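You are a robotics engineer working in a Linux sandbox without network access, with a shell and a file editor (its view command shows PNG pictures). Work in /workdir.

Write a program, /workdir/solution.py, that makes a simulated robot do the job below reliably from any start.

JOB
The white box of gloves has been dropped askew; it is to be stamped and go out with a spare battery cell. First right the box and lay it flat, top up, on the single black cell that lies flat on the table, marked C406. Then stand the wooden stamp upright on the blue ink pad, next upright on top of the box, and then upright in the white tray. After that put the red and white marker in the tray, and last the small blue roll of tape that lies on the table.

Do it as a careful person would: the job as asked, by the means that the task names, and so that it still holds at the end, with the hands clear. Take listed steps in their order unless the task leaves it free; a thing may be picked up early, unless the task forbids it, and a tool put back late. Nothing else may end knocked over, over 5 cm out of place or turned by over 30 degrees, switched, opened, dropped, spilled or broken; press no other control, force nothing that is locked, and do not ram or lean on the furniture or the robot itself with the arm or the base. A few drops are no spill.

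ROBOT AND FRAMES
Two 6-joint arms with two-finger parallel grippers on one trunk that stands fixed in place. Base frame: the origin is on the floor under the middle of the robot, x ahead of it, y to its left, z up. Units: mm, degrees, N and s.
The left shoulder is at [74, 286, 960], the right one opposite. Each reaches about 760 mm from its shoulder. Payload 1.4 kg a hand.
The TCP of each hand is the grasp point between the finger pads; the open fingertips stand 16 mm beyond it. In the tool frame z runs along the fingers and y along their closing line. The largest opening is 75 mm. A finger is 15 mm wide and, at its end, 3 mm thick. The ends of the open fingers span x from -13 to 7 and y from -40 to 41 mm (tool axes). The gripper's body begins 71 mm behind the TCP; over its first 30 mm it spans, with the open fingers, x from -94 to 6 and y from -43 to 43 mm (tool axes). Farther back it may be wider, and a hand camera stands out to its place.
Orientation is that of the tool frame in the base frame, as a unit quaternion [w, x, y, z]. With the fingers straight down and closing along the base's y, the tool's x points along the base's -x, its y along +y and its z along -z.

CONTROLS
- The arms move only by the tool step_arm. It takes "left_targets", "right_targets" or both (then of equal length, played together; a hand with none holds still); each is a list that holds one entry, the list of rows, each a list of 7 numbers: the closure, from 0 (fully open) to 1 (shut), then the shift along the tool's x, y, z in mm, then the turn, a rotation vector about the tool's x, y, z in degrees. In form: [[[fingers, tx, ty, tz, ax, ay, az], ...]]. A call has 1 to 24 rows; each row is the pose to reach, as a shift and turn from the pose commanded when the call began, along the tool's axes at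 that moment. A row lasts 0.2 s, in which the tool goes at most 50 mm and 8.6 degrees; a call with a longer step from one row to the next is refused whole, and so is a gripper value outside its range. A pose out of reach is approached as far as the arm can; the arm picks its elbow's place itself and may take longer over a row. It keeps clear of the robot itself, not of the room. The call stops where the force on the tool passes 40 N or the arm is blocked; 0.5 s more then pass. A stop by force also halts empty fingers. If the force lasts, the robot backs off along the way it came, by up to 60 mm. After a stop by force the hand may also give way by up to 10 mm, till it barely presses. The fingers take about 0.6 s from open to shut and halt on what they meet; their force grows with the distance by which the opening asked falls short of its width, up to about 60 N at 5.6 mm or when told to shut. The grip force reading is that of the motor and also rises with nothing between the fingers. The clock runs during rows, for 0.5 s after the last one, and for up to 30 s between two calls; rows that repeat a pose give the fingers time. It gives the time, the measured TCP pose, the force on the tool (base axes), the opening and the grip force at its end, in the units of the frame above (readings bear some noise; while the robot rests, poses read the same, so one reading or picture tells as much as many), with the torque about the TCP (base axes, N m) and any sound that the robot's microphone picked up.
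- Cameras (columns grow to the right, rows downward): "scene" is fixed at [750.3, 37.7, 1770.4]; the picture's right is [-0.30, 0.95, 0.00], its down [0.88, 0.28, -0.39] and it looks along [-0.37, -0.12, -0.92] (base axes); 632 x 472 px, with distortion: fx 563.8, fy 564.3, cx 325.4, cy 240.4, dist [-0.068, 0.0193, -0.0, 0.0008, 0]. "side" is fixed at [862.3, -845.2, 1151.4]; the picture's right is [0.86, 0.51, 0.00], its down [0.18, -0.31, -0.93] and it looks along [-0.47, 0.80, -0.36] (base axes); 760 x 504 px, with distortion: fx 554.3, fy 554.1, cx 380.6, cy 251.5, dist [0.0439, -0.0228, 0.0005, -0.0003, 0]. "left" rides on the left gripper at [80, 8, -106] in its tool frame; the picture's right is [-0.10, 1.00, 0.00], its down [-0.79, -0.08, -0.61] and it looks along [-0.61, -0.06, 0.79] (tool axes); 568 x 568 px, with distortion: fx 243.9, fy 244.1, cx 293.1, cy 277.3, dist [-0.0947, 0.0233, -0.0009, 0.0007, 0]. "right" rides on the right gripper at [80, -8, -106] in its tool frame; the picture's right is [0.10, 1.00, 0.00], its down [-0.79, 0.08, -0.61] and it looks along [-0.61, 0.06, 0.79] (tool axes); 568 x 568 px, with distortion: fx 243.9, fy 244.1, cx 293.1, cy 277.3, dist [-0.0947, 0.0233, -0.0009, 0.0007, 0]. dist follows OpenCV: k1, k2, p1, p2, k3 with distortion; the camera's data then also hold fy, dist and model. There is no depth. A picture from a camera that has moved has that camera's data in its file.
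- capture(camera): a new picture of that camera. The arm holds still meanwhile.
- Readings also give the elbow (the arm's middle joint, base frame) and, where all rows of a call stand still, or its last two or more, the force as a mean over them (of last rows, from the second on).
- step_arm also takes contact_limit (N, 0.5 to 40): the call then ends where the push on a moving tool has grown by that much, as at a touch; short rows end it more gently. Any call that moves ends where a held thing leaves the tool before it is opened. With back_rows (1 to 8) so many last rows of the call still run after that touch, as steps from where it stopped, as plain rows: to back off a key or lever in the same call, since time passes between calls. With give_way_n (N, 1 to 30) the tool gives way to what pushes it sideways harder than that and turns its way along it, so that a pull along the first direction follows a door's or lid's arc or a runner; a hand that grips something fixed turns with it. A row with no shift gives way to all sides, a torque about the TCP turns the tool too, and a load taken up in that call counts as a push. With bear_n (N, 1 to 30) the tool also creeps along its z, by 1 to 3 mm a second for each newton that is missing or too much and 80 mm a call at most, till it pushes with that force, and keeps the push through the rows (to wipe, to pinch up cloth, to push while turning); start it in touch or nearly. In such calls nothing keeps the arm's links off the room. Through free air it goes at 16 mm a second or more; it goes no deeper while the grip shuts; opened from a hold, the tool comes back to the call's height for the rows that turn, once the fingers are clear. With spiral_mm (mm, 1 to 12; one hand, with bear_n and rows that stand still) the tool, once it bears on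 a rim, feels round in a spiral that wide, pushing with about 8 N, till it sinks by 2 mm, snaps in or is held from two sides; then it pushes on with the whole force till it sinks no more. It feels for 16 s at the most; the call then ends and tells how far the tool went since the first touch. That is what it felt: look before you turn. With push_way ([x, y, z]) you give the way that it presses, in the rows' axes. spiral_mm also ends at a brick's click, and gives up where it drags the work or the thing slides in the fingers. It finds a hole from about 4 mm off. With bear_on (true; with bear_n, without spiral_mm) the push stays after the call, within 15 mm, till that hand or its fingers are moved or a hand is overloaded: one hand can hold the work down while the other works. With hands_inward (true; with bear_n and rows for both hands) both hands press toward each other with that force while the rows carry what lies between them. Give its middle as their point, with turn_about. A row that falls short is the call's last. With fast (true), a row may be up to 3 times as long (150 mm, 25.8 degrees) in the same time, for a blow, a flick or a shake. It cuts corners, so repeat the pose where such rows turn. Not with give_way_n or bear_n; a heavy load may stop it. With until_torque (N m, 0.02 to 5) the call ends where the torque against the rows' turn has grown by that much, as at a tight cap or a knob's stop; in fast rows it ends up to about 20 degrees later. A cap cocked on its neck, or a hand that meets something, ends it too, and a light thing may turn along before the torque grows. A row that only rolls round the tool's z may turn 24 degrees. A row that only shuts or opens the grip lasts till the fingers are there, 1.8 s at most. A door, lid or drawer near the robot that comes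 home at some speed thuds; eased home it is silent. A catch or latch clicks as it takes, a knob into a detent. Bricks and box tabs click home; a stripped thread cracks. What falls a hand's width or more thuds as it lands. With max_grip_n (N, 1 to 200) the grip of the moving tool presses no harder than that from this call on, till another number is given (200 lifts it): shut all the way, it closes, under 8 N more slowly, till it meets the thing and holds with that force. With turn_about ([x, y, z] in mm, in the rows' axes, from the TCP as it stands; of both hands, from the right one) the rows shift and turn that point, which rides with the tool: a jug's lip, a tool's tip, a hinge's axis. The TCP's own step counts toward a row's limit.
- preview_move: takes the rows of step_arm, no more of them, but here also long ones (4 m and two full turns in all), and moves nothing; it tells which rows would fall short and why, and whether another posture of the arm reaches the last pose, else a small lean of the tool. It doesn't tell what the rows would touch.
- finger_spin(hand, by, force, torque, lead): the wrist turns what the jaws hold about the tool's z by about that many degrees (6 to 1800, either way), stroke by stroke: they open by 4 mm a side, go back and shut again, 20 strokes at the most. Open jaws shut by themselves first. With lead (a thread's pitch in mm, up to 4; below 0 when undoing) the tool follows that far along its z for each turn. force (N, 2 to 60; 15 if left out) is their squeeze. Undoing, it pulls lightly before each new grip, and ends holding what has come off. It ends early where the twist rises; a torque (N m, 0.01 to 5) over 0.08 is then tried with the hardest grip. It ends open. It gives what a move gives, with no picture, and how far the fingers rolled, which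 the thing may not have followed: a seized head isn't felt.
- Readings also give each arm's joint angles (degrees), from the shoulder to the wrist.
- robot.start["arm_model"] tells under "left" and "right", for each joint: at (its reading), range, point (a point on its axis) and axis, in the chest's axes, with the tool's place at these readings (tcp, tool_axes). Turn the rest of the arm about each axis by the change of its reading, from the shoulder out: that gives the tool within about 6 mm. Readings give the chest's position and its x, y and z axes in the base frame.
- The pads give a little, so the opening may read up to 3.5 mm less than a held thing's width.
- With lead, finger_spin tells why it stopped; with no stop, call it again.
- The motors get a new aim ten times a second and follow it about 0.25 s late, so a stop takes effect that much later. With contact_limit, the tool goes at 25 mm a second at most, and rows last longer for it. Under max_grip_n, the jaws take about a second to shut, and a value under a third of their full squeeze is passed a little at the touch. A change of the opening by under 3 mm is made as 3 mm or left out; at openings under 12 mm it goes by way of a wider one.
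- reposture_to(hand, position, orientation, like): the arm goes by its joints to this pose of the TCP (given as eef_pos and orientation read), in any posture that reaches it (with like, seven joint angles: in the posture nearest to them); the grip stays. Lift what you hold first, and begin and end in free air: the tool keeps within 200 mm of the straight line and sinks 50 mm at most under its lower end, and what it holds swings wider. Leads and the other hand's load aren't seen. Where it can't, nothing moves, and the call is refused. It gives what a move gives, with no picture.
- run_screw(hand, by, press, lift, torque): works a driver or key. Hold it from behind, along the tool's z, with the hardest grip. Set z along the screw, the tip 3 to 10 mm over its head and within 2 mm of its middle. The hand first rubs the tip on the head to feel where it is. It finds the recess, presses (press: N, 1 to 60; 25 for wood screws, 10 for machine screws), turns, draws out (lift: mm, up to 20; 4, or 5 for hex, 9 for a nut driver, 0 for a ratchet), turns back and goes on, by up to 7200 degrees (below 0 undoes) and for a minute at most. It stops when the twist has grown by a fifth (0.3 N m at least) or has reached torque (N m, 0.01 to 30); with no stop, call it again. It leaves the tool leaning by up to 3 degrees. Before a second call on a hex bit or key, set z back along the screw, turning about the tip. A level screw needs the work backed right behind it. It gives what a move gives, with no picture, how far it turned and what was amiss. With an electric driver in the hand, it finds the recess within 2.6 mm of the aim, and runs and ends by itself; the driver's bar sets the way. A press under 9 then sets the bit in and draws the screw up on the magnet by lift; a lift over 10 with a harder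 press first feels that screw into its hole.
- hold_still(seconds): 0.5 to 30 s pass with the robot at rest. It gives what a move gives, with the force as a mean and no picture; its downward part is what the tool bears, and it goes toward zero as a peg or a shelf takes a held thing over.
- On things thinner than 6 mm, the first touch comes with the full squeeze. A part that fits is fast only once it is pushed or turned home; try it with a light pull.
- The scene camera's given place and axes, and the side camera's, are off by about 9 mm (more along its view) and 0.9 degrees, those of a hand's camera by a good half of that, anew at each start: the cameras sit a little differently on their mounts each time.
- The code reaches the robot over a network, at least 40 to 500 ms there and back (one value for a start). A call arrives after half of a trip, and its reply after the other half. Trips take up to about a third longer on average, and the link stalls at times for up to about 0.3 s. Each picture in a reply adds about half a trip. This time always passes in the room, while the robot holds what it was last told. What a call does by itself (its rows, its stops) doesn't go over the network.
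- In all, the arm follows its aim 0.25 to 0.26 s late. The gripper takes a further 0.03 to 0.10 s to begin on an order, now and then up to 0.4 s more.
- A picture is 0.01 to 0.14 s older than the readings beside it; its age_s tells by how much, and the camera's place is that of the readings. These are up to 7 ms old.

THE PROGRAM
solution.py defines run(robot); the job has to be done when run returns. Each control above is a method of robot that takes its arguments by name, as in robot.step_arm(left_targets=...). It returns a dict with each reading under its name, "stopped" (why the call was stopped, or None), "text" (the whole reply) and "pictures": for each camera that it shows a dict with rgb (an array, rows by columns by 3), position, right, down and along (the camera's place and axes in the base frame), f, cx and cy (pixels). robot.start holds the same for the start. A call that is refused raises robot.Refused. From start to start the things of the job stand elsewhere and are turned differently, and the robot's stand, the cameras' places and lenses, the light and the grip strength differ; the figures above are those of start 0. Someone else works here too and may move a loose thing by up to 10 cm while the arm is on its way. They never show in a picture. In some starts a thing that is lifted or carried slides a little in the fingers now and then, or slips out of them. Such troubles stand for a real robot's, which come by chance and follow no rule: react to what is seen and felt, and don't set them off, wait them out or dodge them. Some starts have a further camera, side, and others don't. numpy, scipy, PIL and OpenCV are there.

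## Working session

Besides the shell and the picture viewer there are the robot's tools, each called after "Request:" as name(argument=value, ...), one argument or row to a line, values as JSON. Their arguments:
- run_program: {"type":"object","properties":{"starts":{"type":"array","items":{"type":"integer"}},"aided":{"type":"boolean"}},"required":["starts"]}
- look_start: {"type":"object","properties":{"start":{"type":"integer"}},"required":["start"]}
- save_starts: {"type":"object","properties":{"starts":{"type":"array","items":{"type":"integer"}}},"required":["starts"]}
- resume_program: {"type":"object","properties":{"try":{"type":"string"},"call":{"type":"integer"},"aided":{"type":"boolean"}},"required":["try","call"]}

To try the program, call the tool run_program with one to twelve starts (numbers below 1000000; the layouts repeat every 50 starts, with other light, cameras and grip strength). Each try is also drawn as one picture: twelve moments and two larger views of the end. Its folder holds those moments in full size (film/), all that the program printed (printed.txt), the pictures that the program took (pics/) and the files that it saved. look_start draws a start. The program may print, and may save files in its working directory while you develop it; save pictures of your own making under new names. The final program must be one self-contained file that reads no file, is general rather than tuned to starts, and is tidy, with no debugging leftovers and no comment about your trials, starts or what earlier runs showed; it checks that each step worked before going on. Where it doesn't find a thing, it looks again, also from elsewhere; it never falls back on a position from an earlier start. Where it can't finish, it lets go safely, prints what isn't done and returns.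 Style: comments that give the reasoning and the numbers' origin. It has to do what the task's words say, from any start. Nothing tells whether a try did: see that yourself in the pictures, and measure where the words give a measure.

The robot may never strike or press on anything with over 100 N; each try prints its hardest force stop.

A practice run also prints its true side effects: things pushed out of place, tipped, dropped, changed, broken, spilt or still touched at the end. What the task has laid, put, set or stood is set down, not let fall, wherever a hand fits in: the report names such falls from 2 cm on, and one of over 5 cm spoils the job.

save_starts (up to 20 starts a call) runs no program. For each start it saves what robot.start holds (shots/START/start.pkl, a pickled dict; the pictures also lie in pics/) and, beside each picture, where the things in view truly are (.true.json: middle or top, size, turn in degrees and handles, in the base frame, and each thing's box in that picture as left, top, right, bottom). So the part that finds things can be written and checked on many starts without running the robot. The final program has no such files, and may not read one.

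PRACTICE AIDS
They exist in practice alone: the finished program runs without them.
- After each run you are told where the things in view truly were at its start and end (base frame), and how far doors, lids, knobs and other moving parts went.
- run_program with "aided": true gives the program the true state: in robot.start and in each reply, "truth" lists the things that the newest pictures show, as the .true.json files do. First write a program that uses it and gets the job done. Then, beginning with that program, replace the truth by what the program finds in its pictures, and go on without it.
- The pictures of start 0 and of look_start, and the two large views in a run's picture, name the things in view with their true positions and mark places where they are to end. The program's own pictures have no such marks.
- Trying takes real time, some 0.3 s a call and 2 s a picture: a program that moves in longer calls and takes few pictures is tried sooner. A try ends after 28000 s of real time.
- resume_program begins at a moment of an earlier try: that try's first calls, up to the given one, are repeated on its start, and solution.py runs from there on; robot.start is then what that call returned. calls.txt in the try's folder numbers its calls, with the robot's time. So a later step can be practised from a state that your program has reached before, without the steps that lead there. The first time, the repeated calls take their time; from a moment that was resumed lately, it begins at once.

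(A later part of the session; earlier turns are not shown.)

```bash
cd /workdir && cat src/p2_see.py
```

```text
# ---------------------------------------------------------------- pictures

def camera_pose(picture):
    T = shift(picture['position'])
    u, _, v = np.linalg.svd(np.array([picture['right'], picture['down'], picture['along']], float).T)
    T[:3, :3] = u @ v
    return T


class Picture:
    """A camera's picture as maps of how wooden, red, blue, light and dark each spot is."""

    def __init__(self, camera, data):
        self.camera = camera
        self.given = camera_pose(data)
        self.focal = np.array([data['f'], data.get('fy', data['f'])])
        self.centre = np.array([data['cx'], data['cy']])
        self.lens = np.asarray(data.get('dist', np.zeros(5)), float)
        self.size = np.array(data['rgb'].shape[1::-1])
        # Logarithms turn light and colour cast into offsets.  Most of any view is grey, so the
        # median colour is the cast.  The 10 added keeps the grain of dark spots down.
        r, g, b = np.moveaxis(np.log(cv2.GaussianBlur(data['rgb'].astype('f4'), (0, 0), .7) + 10), 2, 0)
        warm, cold, light = r - g - np.median(r - g), b - g - np.median(b - g), (r + g + b) / 3
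        colours = [np.minimum(-cold, 3 * warm + .2), warm + cold - .1, np.minimum(cold - warm, 4 * cold + .1)]
        white = np.exp(2 * (light - np.percentile(light, 99.5)))       # stresses the brightest things
        self.maps = {0: np.stack([np.maximum(c, 0) for c in colours] + [light, -light, light, white])}

    def project(self, points):
        """Pixels of points given in the camera's frame."""
        xy = points[..., :2] / np.maximum(points[..., 2:], 1)
        rr = np.minimum((xy ** 2).sum(-1, keepdims=True), 6)
        k1, k2, p1, p2, k3 = self.lens
        xy = xy * (1 + rr * (k1 + rr * (k2 + rr * k3)) + 2 * (xy @ [p2, p1])[..., None]) + rr * [p2, p1]
        return xy * self.focal + self.centre

    def shows(self, pixels, border=4):
        return ((pixels > border) & (pixels < self.size - 1 - border)).all(-1)

    def contrast(self, pixels, normals, tone, reach):
        """0 to 1: how clearly the tone is stronger at `reach` pixels inside an outline than outside."""
        blur = int(reach / 2)
        if blur not in self.maps:
            self.maps[blur] = np.stack([cv2.GaussianBlur(m, (0, 0), blur) for m in self.maps[0]])
        inside, outside = (np.clip(pixels + s * reach * normals + .5, 0, self.size - 1).astype(int) for s in (-1, 1))
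        maps = self.maps[blur]
        step = maps[tone, inside[..., 1], inside[..., 0]] - maps[tone, outside[..., 1], outside[..., 0]]
        return np.tanh(np.where(tone == ANY, abs(step) / 2, np.maximum(step, 0)) / .35)

    def nearest_edges(self, pixels, normals, tone, reach):
        """For each outline sample, the pixels along its normal to the best edge within reach, and that edge's
        clearness from 0 (there is none) to 1."""
        along = np.arange(-reach - 1.5, reach + 1.6, .5)
        u, v = np.moveaxis(pixels[:, None] + along[:, None] * normals[:, None], 2, 0).astype('f4')
        profile = np.zeros(u.shape)
        for t in np.unique(tone):
            profile[tone == t] = cv2.remap(self.maps[0][t], u[tone == t], v[tone == t], cv2.INTER_CUBIC,
                                           borderMode=cv2.BORDER_REPLICATE)
        drop = profile[:, :-4] - profile[:, 4:]
        drop = np.where((tone == ANY)[:, None], abs(drop), drop)
        before, here, after, along = drop[:, :-2], drop[:, 1:-1], drop[:, 2:], along[3:-3]
        # 0.06 is about three times the grain of the noisiest camera.
        merit = np.where((here > .06) & (here >= before) & (here >= after),
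                         np.minimum(here, .4) * np.exp(-.5 * (along / reach) ** 2), 0)
        best = np.arange(len(merit)), merit.argmax(1)
        fine = (before - after)[best] / np.minimum((before + after - 2 * here)[best], -1e-6) / 4
        return np.where(merit[best] > 0, along[best[1]] + fine, 0), (merit[best] > 0) * np.minimum(here[best] / .15, 1)


class Outline:
    """Outline samples of a shape as a camera would see them, for one pose or many (in the camera's frame)."""

    def __init__(self, picture, edges, T):
        eye = inverse(T)[..., :, 3]
        self.points, self.tone = edges[:, :3], edges[:, 15].astype(int)
        seen = carry(T, self.points)
        self.pixels = picture.project(seen)
        tangent = picture.project(carry(T, self.points + edges[:, 3:6])) - self.pixels
        # Which of the two planes faces the camera tells on which side of the edge the outside is.
        self.sense = 1. * (eye @ edges[:, 6:10].T > 0) - (eye @ edges[:, 10:14].T > 0)
        stretch = length(tangent) + 1e-9
        self.normals = tangent[..., ::-1] * [-1, 1] * (self.sense / stretch)[..., None]
        self.span = abs(self.sense) * edges[:, 14] * stretch      # pixels of edge that a sample stands for
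        self.framed = picture.shows(self.pixels) & (seen[..., 2] > 40)


# ---------------------------------------------------------------- what is where

# Standard deviations, as steps for nudge() where they have six entries.
FIXED_CAMERA_ERROR = [7, 7, 14, .9, .9, .9]       # the brief: 9 mm, more along the view, and 0.9 degrees
MOUNT_ERROR = [3.5, 3.5, 7, .4, .4, .4]              # a good half of that for the hands' cameras
JOINT_ERROR = [.7, .7, .7, 3, 3, 3]               # the wrist's joints make most of the hand's 2 to 6 degrees
BASE_ERROR = [5, 5, 5]
POSTURE_ERROR = np.array([2.5, 2.5, 2.5, .6, .6, .6])   # what these leave over; it is new after 30 degrees of travel
LYING = [12, 12, .5, .3, .3, 8]                   # a thing that rests on something level
LOOSE = [12, 12, 10, 6, 6, 8]                     # a thing that may lean
GRIPPED = [6, 2, 6, 3, 8, 3]                      # in the tool's frame: it can slide and pivot between the pads
CREEP = [.4, .4, 0, 0, 0, .2]                     # allowed from picture to picture, so that no fit is final
FOUND, SURE = .58, .75                            # shares of an outline on its edges; clutter gives up to 0.5
WORK_AREA = ((230, 800), (-520, 560))             # x and y of the table as far as the arms reach


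class World:
    """A Kalman filter over the things' poses and the errors of cameras and arms.

    self.x holds all corrections and self.P their covariance.  Methods that take x accept a stack
    of them, which gives the derivatives in one call.
    """

    def __init__(self, start):
        errors = {name: LYING for name in THINGS}
        errors.update(scene=FIXED_CAMERA_ERROR, side=FIXED_CAMERA_ERROR)
        for hand in SIDE:
            errors.update({(hand, 'mount'): MOUNT_ERROR, (hand, 'joints'): JOINT_ERROR,
                           (hand, 'base'): BASE_ERROR, (hand, 'posture'): POSTURE_ERROR})
        ends = np.cumsum([len(e) for e in errors.values()])
        self.slot = {key: slice(end - len(errors[key]), end) for key, end in zip(errors, ends)}
        self.P = np.diag(np.concatenate(list(errors.values())) ** 2.)
        self.x = np.zeros(len(self.P))
        self.anchor = {}    # thing -> the pose that its correction applies to; in the tool's frame while it is held
        self.holder = {}    # thing -> hand
        self.mount = {hand: inverse(tool_pose(hand, start)) @ camera_pose(start['pictures'][hand]) for hand in SIDE}
        self.q = {hand: joints_for(SIDE[hand], tool_pose(hand, start)) for hand in SIDE}
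        self.opening = {hand: start[hand + '_grip_width'] for hand in SIDE}
        self.random = np.random.default_rng(0)

    # -- the state

    def read(self, reply):
        for hand in SIDE:
            self.arm_at(hand, tool_pose(hand, reply))
            self.opening[hand] = reply[hand + '_grip_width']

    def arm_at(self, hand, T):
        q = joints_for(SIDE[hand], T)
        self.fade((hand, 'posture'), POSTURE_ERROR, np.exp(-length(q - self.q[hand]) / 30))
        self.q[hand] = q

    def fade(self, key, error, keep=0.):
        """Forgets a correction, all but the share `keep`."""
        s = self.slot[key]
        self.x[s] *= keep
        self.P[s] *= keep
        self.P[:, s] *= keep
        self.P[s, s] += np.diag(np.square(error) * (1 - keep ** 2))

    def put(self, name, T, error, holder=None):
        """Takes the thing to be at T, give or take the error, and to be in that hand or in none."""
        self.holder[name] = holder
        self.anchor[name] = inverse(self.tool(holder)) @ T if holder else T
        self.fade(name, error)

    def part(self, key, x):
        return (self.x if x is None else x)[..., self.slot[key]]

    def tool(self, hand, x=None):
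        """Where the tool truly is."""
        T = forward(SIDE[hand], self.q[hand] + self.part((hand, 'joints'), x))[0]
        return nudge(shift(self.part((hand, 'base'), x)) @ T, self.part((hand, 'posture'), x))

    def reading_for(self, hand, T, here=False):
        """The joint readings that bring the tool truly to T; `here` if T is close to where it is now."""
        if here:
            T = nudge(T, -self.part((hand, 'posture'), None))
        return joints_for(SIDE[hand], shift(-self.part((hand, 'base'), None)) @ T) - self.part((hand, 'joints'), None)

    def pose(self, name, x=None):
        if name not in THINGS:
            hand, sign = name
            return self.tool(hand, x) @ shift(sign * self.opening[hand] / 2 * Y)
        T = nudge(self.anchor[name], self.part(name, x))
        return self.tool(self.holder[name], x) @ T if self.holder[name] else T

    def camera(self, picture, x=None):
        hand = picture.camera
        if hand in SIDE:
            return self.tool(hand, x) @ self.mount[hand] @ nudge(np.eye(4), self.part((hand, 'mount'), x))
        return picture.given @ nudge(np.eye(4), self.part(picture.camera, x))

    def lying(self):
        return [name for name in self.anchor if not self.holder[name]]

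    def balls(self, hand):
        centres, radii = arm_balls(SIDE[hand], self.q[hand] + self.part((hand, 'joints'), None))
        return centres + self.part((hand, 'base'), None), radii

    # -- fitting outlines

    def unhidden(self, name, eye, points):
        """Which of the points just outside a thing's outline the eye sees past the robot and the things."""
        free = np.ones(len(points), bool)
        for other in list(self.anchor) + FINGERS:
            local = carry(inverse(self.pose(other)), np.vstack([eye, points]))
            for solid in SHAPES[other].solids if other != name or SHAPES[name].plain else ():
                entry = solid.entry(local[0], local[1:])
                free &= np.isinf(entry) if other == name else (1 - entry) * length(points - eye) < 4
        rays = unit(points - eye)
        for hand in SIDE:
            centres, radii = self.balls(hand)
            depth = rays @ (centres - eye).T
            miss = length(centres - eye) ** 2 - depth ** 2
            free &= ~((miss < radii ** 2) & (depth > 2 * radii) & (depth < length(points - eye)[:, None])).any(1)
        return free

    def visible_edges(self, picture, name):
        camera, T, shape = self.camera(picture), self.pose(name), SHAPES[name]
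        view = Outline(picture, shape.edges, inverse(camera) @ T)
        keep = np.flatnonzero((view.span > 0) & view.framed)
        points, eye = carry(T, view.points[keep]), camera[:3, 3]
        # An edge needs a free view of a few pixels beside it.
        outward = unit(np.cross(points - eye, shape.edges[keep, 3:6] @ T[:3, :3].T)) * view.sense[keep, None]
        pixel = outward * length(points - eye)[:, None] / picture.focal[0]
        return shape.edges[keep[self.unhidden(name, eye, points + .4 * pixel)
                                & self.unhidden(name, eye, points + 2.5 * pixel)]]

    def linearise(self, picture, edges):
        """Pixels, normals, tones and spans of the samples, and their pixels' derivatives by the state."""
        trials = self.x + np.vstack([0 * self.x, .01 * np.eye(len(self.x))])
        into_camera = inverse(self.camera(picture, trials))
        columns = []
        for name, rows in edges.items():
            T = into_camera @ self.pose(name, trials)
            view = Outline(picture, rows, T[0])
            pixels = picture.project(carry(T, view.points))
            columns.append((view.pixels, view.normals, view.tone, view.span,
                            np.moveaxis(pixels[1:] - pixels[0], 0, 2) / .01))
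        return [np.concatenate(c) for c in zip(*columns)]

    def coarse_fit(self, picture, edges):
        """Brings the outlines within a few pixels of their edges: a cross-entropy search over the
        eight directions in which the state's uncertainty moves them most."""
        pixels, normals, tone, span, J = self.linearise(picture, edges)
        some = self.random.choice(len(span), 250, p=np.sqrt(span) / np.sqrt(span).sum())
        pixels, normals, tone, J = pixels[some], normals[some], tone[some], J[some]
        root = np.linalg.cholesky(self.P)
        ways = root @ np.linalg.svd((J @ root).reshape(-1, len(root)), full_matrices=False)[2][:8].T
        mean, spread = np.zeros(8), 1.4 ** 2 * np.eye(8)
        for _ in range(12):
            trials = self.random.multivariate_normal(mean, spread, 700)
            moved = np.moveaxis(J @ ways @ trials.T, 2, 0)
            scatter = np.median(length(moved - moved.mean(0)))
            if scatter < 1.2:
                break
            score = picture.contrast(pixels + moved, normals, tone, np.clip(scatter / 2, 2, 8)).mean(1)
            best = trials[np.argsort(.002 * (trials ** 2).sum(1) - score)[:30]]
            mean, spread = best.mean(0), .8 * np.cov(best.T) + .15 * spread
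        self.x = self.x + ways @ mean

    def fit(self, picture, names, start=None):
        """Updates the state from the outlines of these things, beginning at `start` or with a coarse search.

        For each thing of which enough is in view it gives the support, that is the share of the
        outline which lies on an edge of the right tone, and the outline's length in pixels.
        """
        prior = self.x
        self.x = prior if start is None else start
        for reach in (None, 5, 3, 2, 2) if start is None else (3, 2, 2):
            if reach != 2:
                edges = {name: self.visible_edges(picture, name) for name in names}
                edges = {name: rows for name, rows in edges.items() if len(rows) > 7}
            if not edges:
                self.x = prior
                return {}, {}
            if reach is None:
                self.coarse_fit(picture, edges)
                continue
            pixels, normals, tone, span, J = self.linearise(picture, edges)
            J = np.einsum('nk,nkp->np', normals, J)
            offset, clear = picture.nearest_edges(pixels, normals, tone, reach)
            origin = self.x
            for _ in range(4):
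                # Neighbouring samples err alike: 30 pixels of edge count as one measurement, good to 0.7 pixels.
                miss = offset - J @ (self.x - origin)
                weight = clear * span / 30 / .7 ** 2 / (1 + (miss / (reach / 3)) ** 2)
                gain = np.eye(len(prior)) + self.P @ J.T @ (weight[:, None] * J)
                self.x = prior + np.linalg.solve(gain, self.P @ J.T @ (weight * (offset + J @ (origin - prior))))
        P = np.linalg.solve(gain, self.P)
        self.P = (P + P.T) / 2
        owner = np.repeat(np.arange(len(edges)), [len(rows) for rows in edges.values()])
        spans, hits = np.bincount(owner, span), np.bincount(owner, span * clear * (abs(miss) < 1.5))
        kept = [(name, k) for k, name in enumerate(edges) if spans[k] > 40]
        return {name: hits[k] / spans[k] for name, k in kept}, {name: spans[k] for name, k in kept}

    # -- searching

    def floor_under(self, name, places):
        """The height on which a thing would rest at these places (x, y)."""
        z = np.full(len(places), TABLE_Z)
        for other, (a, b, top) in RESTS_ON.get(name, {}).items():
            if other in self.lying():
                T = self.pose(other)
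                z = np.maximum(z, (abs((places - T[:2, 3]) @ T[:2, :2]) < (a, b)).all(1) * (T[2, 3] + top))
        return z

    def mask_for(self, picture, name):
        """The pixels that belong to the robot and to other things, except those that this one may rest on."""
        into_camera = inverse(self.camera(picture))
        others = [key for key in list(self.anchor) + FINGERS if key != name and key not in RESTS_ON.get(name, ())]
        bodies = [carry(self.pose(key), solid.corners) for key in others for solid in SHAPES[key].solids]
        ball = lathe([(-.9, .5), (0, 1.05), (.9, .5)], 8)
        bodies += [centre + radius * ball for hand in SIDE for centre, radius in zip(*self.balls(hand))]
        masked = np.zeros(picture.size[::-1], 'u1')
        for corners in bodies:
            seen = carry(into_camera, corners)
            if seen[:, 2].min() > 20:
                cv2.fillConvexPoly(masked, cv2.convexHull(picture.project(seen).round().astype('i4')), 1)
        return cv2.dilate(masked, np.ones((7, 7), 'u1')) > 0

    def likeness(self, picture, edges, poses, reach, masked):
        """0 to 1 for each pose: how well the outline would fit the picture there."""
        into_camera, scores = inverse(self.camera(picture)), []
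        for batch in np.array_split(poses, len(poses) // 300 + 1):
            view = Outline(picture, edges, into_camera @ batch)
            u, v = np.moveaxis(np.clip(view.pixels, 0, picture.size - 1).astype(int), 2, 0)
            open_span = view.span * view.framed * ~masked[v, u]
            seen = (open_span * picture.contrast(view.pixels, view.normals, view.tone, reach)).sum(1)
            # A part that can't be seen counts a third as much as one that is missing.
            scores.append(seen / ((2 * open_span.sum(1) + view.span.sum(1)) / 3 + 1e-6))
        return np.concatenate(scores)

    def search(self, picture, name, near=None, radius=0, rests=(np.eye(4),)):
        """The pose that fits best, or None; anywhere on the table or within the radius of a place.
        `rests` are the ways in which the thing may lie."""
        shape, into_camera, masked = SHAPES[name], inverse(self.camera(picture)), self.mask_for(picture, name)
        places = grid(*(np.arange(low, high, shape.pitch) for low, high in WORK_AREA))
        if near is not None:
            places = places[length(places - near[:2]) < radius]
        places = np.c_[places, self.floor_under(name, places)]
        middles = carry(into_camera, places + [0, 0, shape.edges[0, 2]])
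        pixels = picture.project(middles)
        keep = picture.shows(pixels, -20) & (middles[:, 2] > 60)
        if not keep.any():
            return None
        scale = picture.focal[0] / np.median(middles[keep, 2])      # pixels for a millimetre
        tone = int(shape.edges[0, 15])
        if tone in (WOOD, RED, BLUE):
            # Only places with the thing's own colour close by are worth trying.
            away = cv2.distanceTransform(((picture.maps[0][tone] < .2) | masked).astype('u1'), cv2.DIST_L2, 3)
            u, v = np.clip(pixels, 0, picture.size - 1).astype(int).T
            keep &= away[v, u] * middles[:, 2] / picture.focal[0] < (35 if name in ('marker', 'stamp') else 25)
        if not keep.any():
            return None
        size = length(shape.edges[:, :2]).max()
        step = np.degrees(1.9 * shape.pitch / max(size, 45))
        turns = np.concatenate([turn(Z, np.arange(0, shape.period if rest[2, 2] > .99 else 360, step)) @ rest
                                for rest in rests])
        poses = (shift(places[keep])[:, None] @ turns).reshape(-1, 4, 4)
        scores = self.likeness(picture, shape.edges[::len(shape.edges) // 50], poses,
                               np.clip(.7 * shape.pitch * scale, 1.5, 9), masked)
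        # The best few are refined by ever smaller random steps.
        poses = poses[np.argsort(-scores)[:20]]
        for step in shape.pitch * np.array([.5, .35, .25, .15, .1]):
            spread = [step, step, 0, 0, 0, np.degrees(step / size) * (shape.period > 1 or len(rests) > 1)]
            trials = nudge(poses[:, None], self.random.normal(size=(len(poses), 30, 6)) * spread)
            trials[:, 0] = poses
            scores = self.likeness(picture, shape.edges[::3], trials.reshape(-1, 4, 4), np.clip(step * scale, 1.5, 9),
                                   masked).reshape(len(poses), -1)
            poses, scores = trials[np.arange(len(poses)), scores.argmax(1)], scores.max(1)
        return poses[scores.argmax()] if scores.max() > .28 else None

    # -- taking in a picture

    def saved(self):
        return self.x.copy(), self.P.copy(), dict(self.anchor), dict(self.holder)

    def restore(self, state):
        self.x, self.P, self.anchor, self.holder = state[0].copy(), state[1].copy(), dict(state[2]), dict(state[3])

    def best_fit(self, picture, names, least):
        """Fits up to three times, as the coarse search can go astray, and gives the supports.  The update
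        is dropped unless the mean support reaches `least`."""
        before = self.saved()
        best = -1, before, {}
        for _ in range(3):
            support, spans = self.fit(picture, names)
            mean = np.average(list(support.values()), weights=np.sqrt(list(spans.values()))) if support else 0
            if mean > best[0]:
                best = mean, self.saved(), support
            self.restore(before)
            if mean > .72 or not support:
                break
        if best[0] >= least:
            self.restore(best[1])
        return best[2]

    def candidate(self, picture, name, near, radius, rests):
        """Searches for a thing and tries the find out.  Gives its pose and its support."""
        T = self.search(picture, name, near, radius, rests)
        if T is None:
            return None, 0
        before = self.saved()
        self.put(name, T, LYING)
        support, T = self.fit(picture, [name], self.x)[0].get(name, 0), self.pose(name)
        self.restore(before)
        return T, support

    def observe(self, picture, seek=()):
        """Updates everything from one picture, and gives the support of each thing in view.

        A thing that doesn't fit is searched for around its old place, since someone may have moved
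        it; the things in `seek` are searched for on the whole table.
        """
        hand = picture.camera
        if hand in SIDE:
            # The picture's own pose is newer than the last reading: the arm may have been settling.
            self.arm_at(hand, picture.given @ inverse(self.mount[hand]))
            self.best_fit(picture, [(hand, -1), (hand, 1)], .5)
        for name in self.lying():
            self.P[self.slot[name], self.slot[name]] += np.diag(np.square(CREEP))
        before = self.saved()
        support = self.best_fit(picture, self.lying(), .5)
        moved = {}
        for name in THINGS:
            old = support.get(name, 0)
            if self.holder.get(name) or old > SURE or not (name in seek or name in support):
                continue
            near, radius = (None, 0) if name in seek else (self.pose(name)[:3, 3], 40 if old > FOUND else 130)
            rests = [np.eye(4)] if name not in self.anchor else [self.rest_of(name)]
            if name == 'box' and 'tray' not in self.anchor:
                rests = [shift(40 * Z)]       # it was dropped onto the tray, which it mostly hides
            if name == 'tray' and near is None:
                if 'box' not in self.anchor:
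                    continue
                near, radius = self.pose('box')[:3, 3], 70
            T, new = self.candidate(picture, name, near, radius, rests)
            if new > max(FOUND, old + .2):
                moved[name] = T
                self.put(name, T, LYING)
        misfits = [name for name, share in support.items() if share < .4 and name not in moved]
        if moved or misfits:
            # The wrong outlines may have pulled at the rest, so the picture is taken in anew without them.
            fitted = self.x
            self.restore(before)
            for name, T in moved.items():
                self.put(name, T, LYING)
            support.update(self.fit(picture, [name for name in self.lying() if name not in misfits], fitted)[0])
        for name in self.anchor:
            if self.holder[name]:
                support.update(self.best_fit(picture, [name], .45))
        self.moved = moved
        return support

    def rest_of(self, name):
        """The way in which a thing lies now, apart from its place and heading."""
        T = self.pose(name)
        return np.eye(4) if lean(T) < 20 else shift([0, 0, T[2, 3] - self.floor_under(name, T[None, :2, 3])[0]] - T[:3, 3]) @ T
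```

```bash
cd /workdir && cat dev.py tr.py mont.py t4.py && cat lib0.py
```

```text
import sys,time,pickle,os
src=''.join(open('/workdir/src/'+f).read() for f in sorted(os.listdir('/workdir/src')) if f.startswith('p') and f.endswith('.py'))
open('/workdir/core.py','w').write(src)
from core import *
import tr
from mont import mont
np.set_printoptions(precision=1,suppress=True,linewidth=200)
def true_poses(T):
    o={}
    for k,z in(('box',33),('cell',22),('stamp',39),('marker',9),('tape',9),('tray',20)):
        if k in T: o[k]=shift(T[k]['p']-[0,0,z])@turn(Z,T[k]['yaw'])
    if 'ink' in T: o['pad']=shift(T['ink']['p']-[0,0,14])@turn(Z,T['ink']['yaw'])
    if 'stop' in T: o['console']=shift(T['stop']['p']-[0,0,71])
    return o
def overlay(W,pic,rgb,S=1):
    im=cv2.resize(rgb[...,::-1],None,fx=S,fy=S,interpolation=cv2.INTER_CUBIC)
    for n in list(W.anchor)+([(pic.camera,-1),(pic.camera,1)] if pic.camera in SIDE else []):
        e=W.visible_edges(pic,n)
        if not len(e): continue
        v=Outline(pic,e,inverse(W.camera(pic))@W.pose(n));o,c=pic.nearest_edges(v.pixels,v.normals,v.tone,2);o[c==0]=9
        for p,d in zip(v.pixels,o): cv2.circle(im,tuple(np.int32(((p+.5)*S-.5)*4)),3,(0,255,0) if abs(d)<1.5 else (255,0,255),-1,cv2.LINE_8,2)
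    return im
import json,glob,os,pickle,numpy as np
def truth(s):
    th={}
    for f in glob.glob(f'/workdir/shots/{s}/pics/*.true.json'):
        for t in json.load(open(f))['things']:
            if 'top' in t and t['name']!='ink': continue
            th[t['name']]=t
    N={'box':'sealed box of gloves','cell':'battery cell','stamp':'rubber stamp','ink':'ink','marker':'marker pen','tray':'white counting tray','tape':'insulating tape','pad':'ink pad','stop':'red stop button'}
    return {k:dict(p=np.array(th[v].get('centre',th[v].get('top'))),yaw=th[v].get('yaw',0)) for k,v in N.items() if v in th}
def start(s): return pickle.load(open(f'/workdir/shots/{s}/start.pkl','rb'))
S=sorted(int(x) for x in os.listdir('/workdir/shots'))
import sys,cv2,numpy as np
def mont(files,out,cols=4,w=500,h=380,labels=None):
    ims=[]
    for i,f in enumerate(files):
        im=cv2.imread(f) if isinstance(f,str) else f
        if im is None: im=np.zeros((h,w,3),np.uint8)
        s=min(w/im.shape[1],h/im.shape[0]); im=cv2.resize(im,None,fx=s,fy=s,interpolation=cv2.INTER_AREA if s<1 else cv2.INTER_CUBIC)
        c=np.zeros((h,w,3),np.uint8); c[:im.shape[0],:im.shape[1]]=im[:h,:w]
        l=labels[i] if labels else (f[-28:] if isinstance(f,str) else str(i))
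        cv2.putText(c,str(l),(3,14),0,0.45,(0,255,255),1)
        ims.append(c)
    while len(ims)%cols: ims.append(np.zeros((h,w,3),np.uint8))
    cv2.imwrite(out,np.vstack([np.hstack(ims[i:i+cols]) for i in range(0,len(ims),cols)]))
if __name__=='__main__':
    mont(sys.argv[5:],sys.argv[1],int(sys.argv[2]),int(sys.argv[3]),int(sys.argv[4]))
from dev import *
def errs(W,TT):
    # errors after the best planar alignment of the estimate onto the truth
    N=[n for n in W.anchor if n in TT];A=np.array([W.pose(n)[:2,3] for n in N]);B=np.array([TT[n][:2,3] for n in N])
    a,b=A-A.mean(0),B-B.mean(0);th=np.degrees(np.arctan2((a[:,0]*b[:,1]-a[:,1]*b[:,0]).sum(),(a*b).sum()));R=turn(Z,th)[:2,:2]
    return ' '.join(f'{n[:3]}{e:.1f}' for n,e in zip(N,length(a@R.T-b)))+f' off {(A-B).mean(0)} {th:.1f}'
if __name__=='__main__':
  for s in map(int,sys.argv[1:]):
    T,pics=pickle.load(open(f'runs/004_start{s}/pics.pkl','rb'));TT=true_poses(T);st=tr.start(s);W=World(st);ims=[];lab=[]
    t=time.time();pic=Picture('scene',st['pictures']['scene']);sup=W.observe(pic,THINGS);print(s,'%.1fs'%(time.time()-t),{k:round(float(v),2) for k,v in sup.items()},errs(W,TT))
    for i,(h,r,l) in enumerate(pics[:-1]):
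        W.read(l);pic=Picture(h,r['pictures'][h]);t=time.time();W.arm_at(h,pic.given@inverse(W.mount[h]));C0=W.camera(pic);T0=W.tool(h)
        sup=W.observe(pic,[n for n in THINGS if n not in W.anchor])
        d=between(T0,W.tool(h))
        print(i,h[0],'%.1fs'%(time.time()-t),' '.join(f'{k[:3]}{v*100:.0f}' for k,v in sup.items()),'mv',list(W.moved),'d %.1f %.1f'%(length(d[:3]),length(d[3:])))
        if i in(0,1,2,9,22,23): ims.append(overlay(W,pic,r['pictures'][h]['rgb']));lab.append(i)
    print(errs(W,TT));
    for h in SIDE: print(h,[W.part((h,k),None) for k in('mount','joints','base')])
    mont(ims,'v/a.png',3,568,568,lab)
class Arm:
    def __init__(s,robot,h):
        s.r=robot;s.h=h;s.last=robot.start;s.p,s.R=s.meas();s.g=0.
    def meas(s): return np.array(s.last[s.h+'_eef_pos']),from_quat(s.last[s.h+'_orientation'])
    def q(s): return np.delete(np.array(s.last[s.h+'_joint angles']),2)
    def rows(s,poses,g=None,**kw):
        if g is not None: s.g=g
        for i in range(0,len(poses),24):
            ch=poses[i:i+24]
            rows=[[float(s.g)]+(s.R.T@(p-s.p)).tolist()+rotvec(s.R.T@R).tolist() for p,R in ch]
            s.last=s.r.step_arm(**{s.h+'_targets':[rows]},**kw)
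            s.p,s.R=ch[-1]
            if s.last['stopped']:
                print('STOP',s.last['stopped']); s.p,s.R=s.meas(); break
            if np.linalg.norm(s.meas()[0]-s.p)>15:
                print('SHORT',s.p,s.meas()[0],[l for l in s.last['text'].split('\n') if ':' not in l or len(l)>90]); s.p,s.R=s.meas()
        return s.last
    def line(s,p,R=None,mm=25,deg=6,g=None,**kw):
        p=np.array(p,float);R=s.R if R is None else R
        v=rotvec(s.R.T@R);n=int(max(1,np.ceil(np.linalg.norm(p-s.p)/mm),np.ceil(np.linalg.norm(v)/deg)))
        return s.rows([(s.p+(p-s.p)*k/n,s.R@rot(v*k/n)) for k in range(1,n+1)],g,**kw)
    def joint(s,q,mm=30,deg=7,g=None,**kw):
        q0=ik(s.h,s.p,s.R);q=np.array(q,float)
        n=1
        while True:
            P=[fk(s.h,q0+(q-q0)*k/n) for k in range(n+1)]
            if all(np.linalg.norm(a[0]-b[0])<mm and np.linalg.norm(rotvec(a[1].T@b[1]))<deg for a,b in zip(P,P[1:])): break
            n+=1
        return s.rows(P[1:],g,**kw)
    def say(s,tag=''):
        p,R=s.meas()
        print(tag,'t',s.last['t'],'cmd',s.p.round(1),'err',(p-s.p).round(1),rotvec(R@s.R.T).round(1),'F',s.last[s.h+'_ft_force'],'M',s.last[s.h+'_moment'],'w',s.last[s.h+'_grip_width'],s.last[s.h+'_gripper_force'],'q',s.q())
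def flat(az,pitch=0,side=1):
    # tool horizontal, closing line vertical; side=+1: camera on the left of the approach
    return Rz(az)@Ry(pitch)@Rx(90*side)@R0
def down(az,tilt=0): return Rz(az)@Ry(90-tilt)@R0
np.set_printoptions(precision=1,suppress=True,linewidth=200)
NAMES={'box':'sealed box of gloves','cell':'battery cell','stamp':'rubber stamp','ink':'ink','marker':'marker pen','tray':'white counting tray','tape':'insulating tape','pad':'ink pad','stop':'red stop button'}
def get_truth(r):
    th={t['name']:t for t in r['truth'] if 'top' not in t or t['name']=='ink'}
    return {k:dict(p=np.array(th[v].get('centre',th[v].get('top'))),yaw=th[v].get('yaw',0),tilt=th[v].get('tilt',0)) for k,v in NAMES.items() if v in th}
```

```bash
cd /workdir && cat st3.py && cat e4.py | head -80 && ls runs && cat runs/006*/printed.txt | head -60
```

```text
from st1 import *
import sys
def fing(w=75):
    P=[]
    for z,x0,t in ((16,2,2),(10,-2,3),(5,-8,3.5),(0,-15,4),(-6,-20,5),(-13,-26,6),(-22,-34,10),(-32,-42,15),(-41,-52,19),(-50,-75,23),(-58,-94,23),(-70,-94,23)):
        for x in np.linspace(x0,7,int((7-x0)/12)+2):
            for sg in(-1,1): P+=[(x,sg*w/2,z,0),(x,sg*(w/2+t),z,0)]
    return np.array(P,float)
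import st1
st1.HP=np.vstack([fing(),HP[NF:]])
FP=fing()
def study(T,hands=('right','left')):
    b=T['box'];B=Rz(b['yaw']+180);out=[]
    for h in hands:
      for side in(1,-1):
        for psi in range(-110,41,5):
          for pitch in(3,8):
            R=flat(b['yaw']+180+psi,pitch,side)
            for a,u in [(20,u) for u in(-20,0,15,30,45,54)]+[(28,50),(40,50),(55,52)]:
              tip=b['p']+B@[-107+a,u,0];p=tip-R@[5,0,16]
              q=ik(h,p,R);m=margin(q)
              if m<2: continue
              # pad area inside the box outline
              g=np.array([(x,0,z) for z in np.arange(-14,16,2.) for x in np.arange(-28,8,2.) if x>np.interp(z,[-13,0,10,16],[-26,-15,-2,2])])
              L=(g@R.T+p-b['p'])@B;ins=(abs(L[:,0])<107)&(abs(L[:,1])<61)
              if ins.sum()*4<200: continue
              X,r=body(h,p,R,q);c=clear(X,r,T,('cell','pad','marker','stamp','tray'))
              if c['tray']<2.5: continue
              out.append((h,side,psi,pitch,a,u,round(m),ins.sum()*4,round(c['cell']),round(min(c['pad'],c['table'])),round(c['marker']),round(c['stamp'])))
    return out
if __name__=='__main__':
  for s in S:
    o=study(truth(s));l=[]
    for h in SIDE:
        a=[x for x in o if x[0]==h and x[9]>3]
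        f=lambda x:min(x[8],x[11] ,40) if x[10]>3 else -99
        l.append((max([min(x[8],99) for x in a],default=None),max(a,key=f,default=None)))
    print(s,str(l).replace('np.int64','').replace("'",''))
def run(robot):
    A=Arm(robot,'right');B=Arm(robot,'left');T=get_truth(robot.start);setcal(T)
    B.joint(ik('left',np.array([280,400,990.]),down(10)))
    b=T['box'];Bx=Rz(b['yaw']+180);side=1;u=10;R=flat(b['yaw']+180-10,3,side)
    p=b['p']+Bx@[-107+22,u,0]-16*R[:,2]
    def tb(tag):
        t=get_truth(robot.capture(camera='side'));print(tag,t.get('box'),A.last['right_grip_width'],A.last['right_gripper_force'],A.last['right_ft_force'],A.last['right_moment'])
    def seen():
        cam=Cam(robot.capture(camera='right')['pictures']['right']);pt,Rt=true_pose(A);cam.p=pt+Rt@C['right'][1];cam.R=Rt@C['right'][2]
        x,n,m,sd=refine(cam,T,np.zeros(6),cv2.GaussianBlur(cam.rgb.astype('f4'),(0,0),.7),(12,9,6,4,3,2,2));cam.p,cam.R=pose(cam,x)
        Rt=cam.R@C['right'][2].T;pt=cam.p-Rt@C['right'][1];cv2.imwrite('o%d.png'%(A.last['t']*10),draw(cam,T));print('x',x,n,m);return pt,Rt
    pre=p-40*R[:,2]
    A.joint(ik('right',*to_read('right',pre+[0,0,120],R)))
    A.line(*to_read('right',pre,R))
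    for k in range(3):
        pt,Rt=seen();print('off',pt-pre,rotvec(Rt@R.T))
        A.line(A.p+pre-pt,R@Rt.T@A.R)
    m0=A.meas()[0]
    for k in range(1,5):
        A.line(A.p+m0+(p-pre)*k/4-A.meas()[0]);print(A.meas()[0]-m0-(p-pre)*k/4)
    tb('in');robot.capture(camera='right')
    A.line(A.p,g=1);A.line(A.p);tb('shut')
    for k in range(3): A.line(A.p+[0,0,15],mm=5);tb('up')
    robot.capture(camera='right');A.say()
    A.line(A.p+[30,-100,0],Rz(-20)@A.R,mm=15,deg=3);tb('moved');A.say()
    robot.hold_still(seconds=5);tb('held')
    A.line(A.p+[-30,100,0],Rz(20)@A.R,mm=15,deg=3);A.line(A.p-[0,0,43],mm=5);tb('down');A.line(A.p,g=0);tb('open')
003_start0
004_start1
004_start17
004_start5
005_start1
005_start5
006_start1
007_start17
007_start5
x [ 2.4 -3.4 -3.3 -0.2 -0.3  0.2] 116 149
off [-0.4 -1.7  0.8] [-0.4 -0.   0.1]
x [ 1.6 -3.1 -3.9 -0.1 -0.2  0.1] 122 150
off [ 0.8 -1.2 -0.3] [ 0.2 -0.2 -0.2]
x [ 2.  -3.8 -3.8 -0.2 -0.3 -0. ] 126 148
off [ 1.1 -1.2 -0.1] [ 0.2 -0.4 -0.2]
[-1.  -0.4  2.4]
[-0.6  0.6 -1.3]
[ 0.6 -1.2 -0. ]
[-1.4  1.1  0.8]
in {'p': array([507.,  81., 793.]), 'yaw': -83.0, 'tilt': 0} 75.0 0.2 [-4.5, -0.9, 3.8] [0.0, 0.07, 0.07]
shut {'p': array([507.,  81., 792.]), 'yaw': -83.0, 'tilt': 0} 64.9 60.2 [-1.2, -1.0, 2.2] [0.19, 0.05, -0.01]
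up {'p': array([507.,  81., 792.]), 'yaw': -83.0, 'tilt': 1} 64.9 60.5 [4.3, 2.2, -6.7] [0.01, -0.11, -0.02]
SHORT [513.3 -12.3 817.6] [510.4 -13.  795.8] []
up {'p': array([507.,  81., 793.]), 'yaw': -84.0, 'tilt': 3} 64.9 60.3 [4.2, 0.5, -7.4] [-0.38, -0.11, 0.0]
up {'p': array([504.,  80., 802.]), 'yaw': -84.0, 'tilt': 5} 64.9 59.7 [4.1, 0.8, -8.4] [-0.39, -0.02, 0.05]
 t 28.5 cmd [510.4 -13.  810.8] err [-2.7 -1.3 -5.7] [-0.4  1.8 -0. ] F [4.1, 0.8, -8.4] M [-0.39, -0.02, 0.05] w 64.9 59.7 q [ 13.7  73.1  83.8 -51.4  17.9  80. ]
moved {'p': array([567., -20., 800.]), 'yaw': -103.0, 'tilt': 6} 64.9 59.9 [3.2, -0.5, -5.6] [-0.41, 0.17, 0.09]
 t 31.9 cmd [ 540.4 -113.   810.8] err [-1.3  1.7 -7.3] [-0.1  3.3  0.4] F [3.2, -0.5, -5.6] M [-0.41, 0.17, 0.09] w 64.9 59.9 q [  2.4  69.   97.3 -63.8  25.9  84.6]
held {'p': array([567., -20., 801.]), 'yaw': -103.0, 'tilt': 6} 64.9 59.9 [3.2, -0.5, -5.6] [-0.41, 0.17, 0.09]
SHORT [510.4 -13.  767.8] [515.6 -11.5 792.7] []
down {'p': array([512.,  83., 793.]), 'yaw': -83.0, 'tilt': 1} 64.9 59.8 [-4.3, -2.0, 3.6] [0.14, 0.12, -0.05]
open {'p': array([511.,  82., 793.]), 'yaw': -83.0, 'tilt': 0} 74.8 0.1 [0.5, 0.6, 0.0] [-0.02, -0.04, -0.06]
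```

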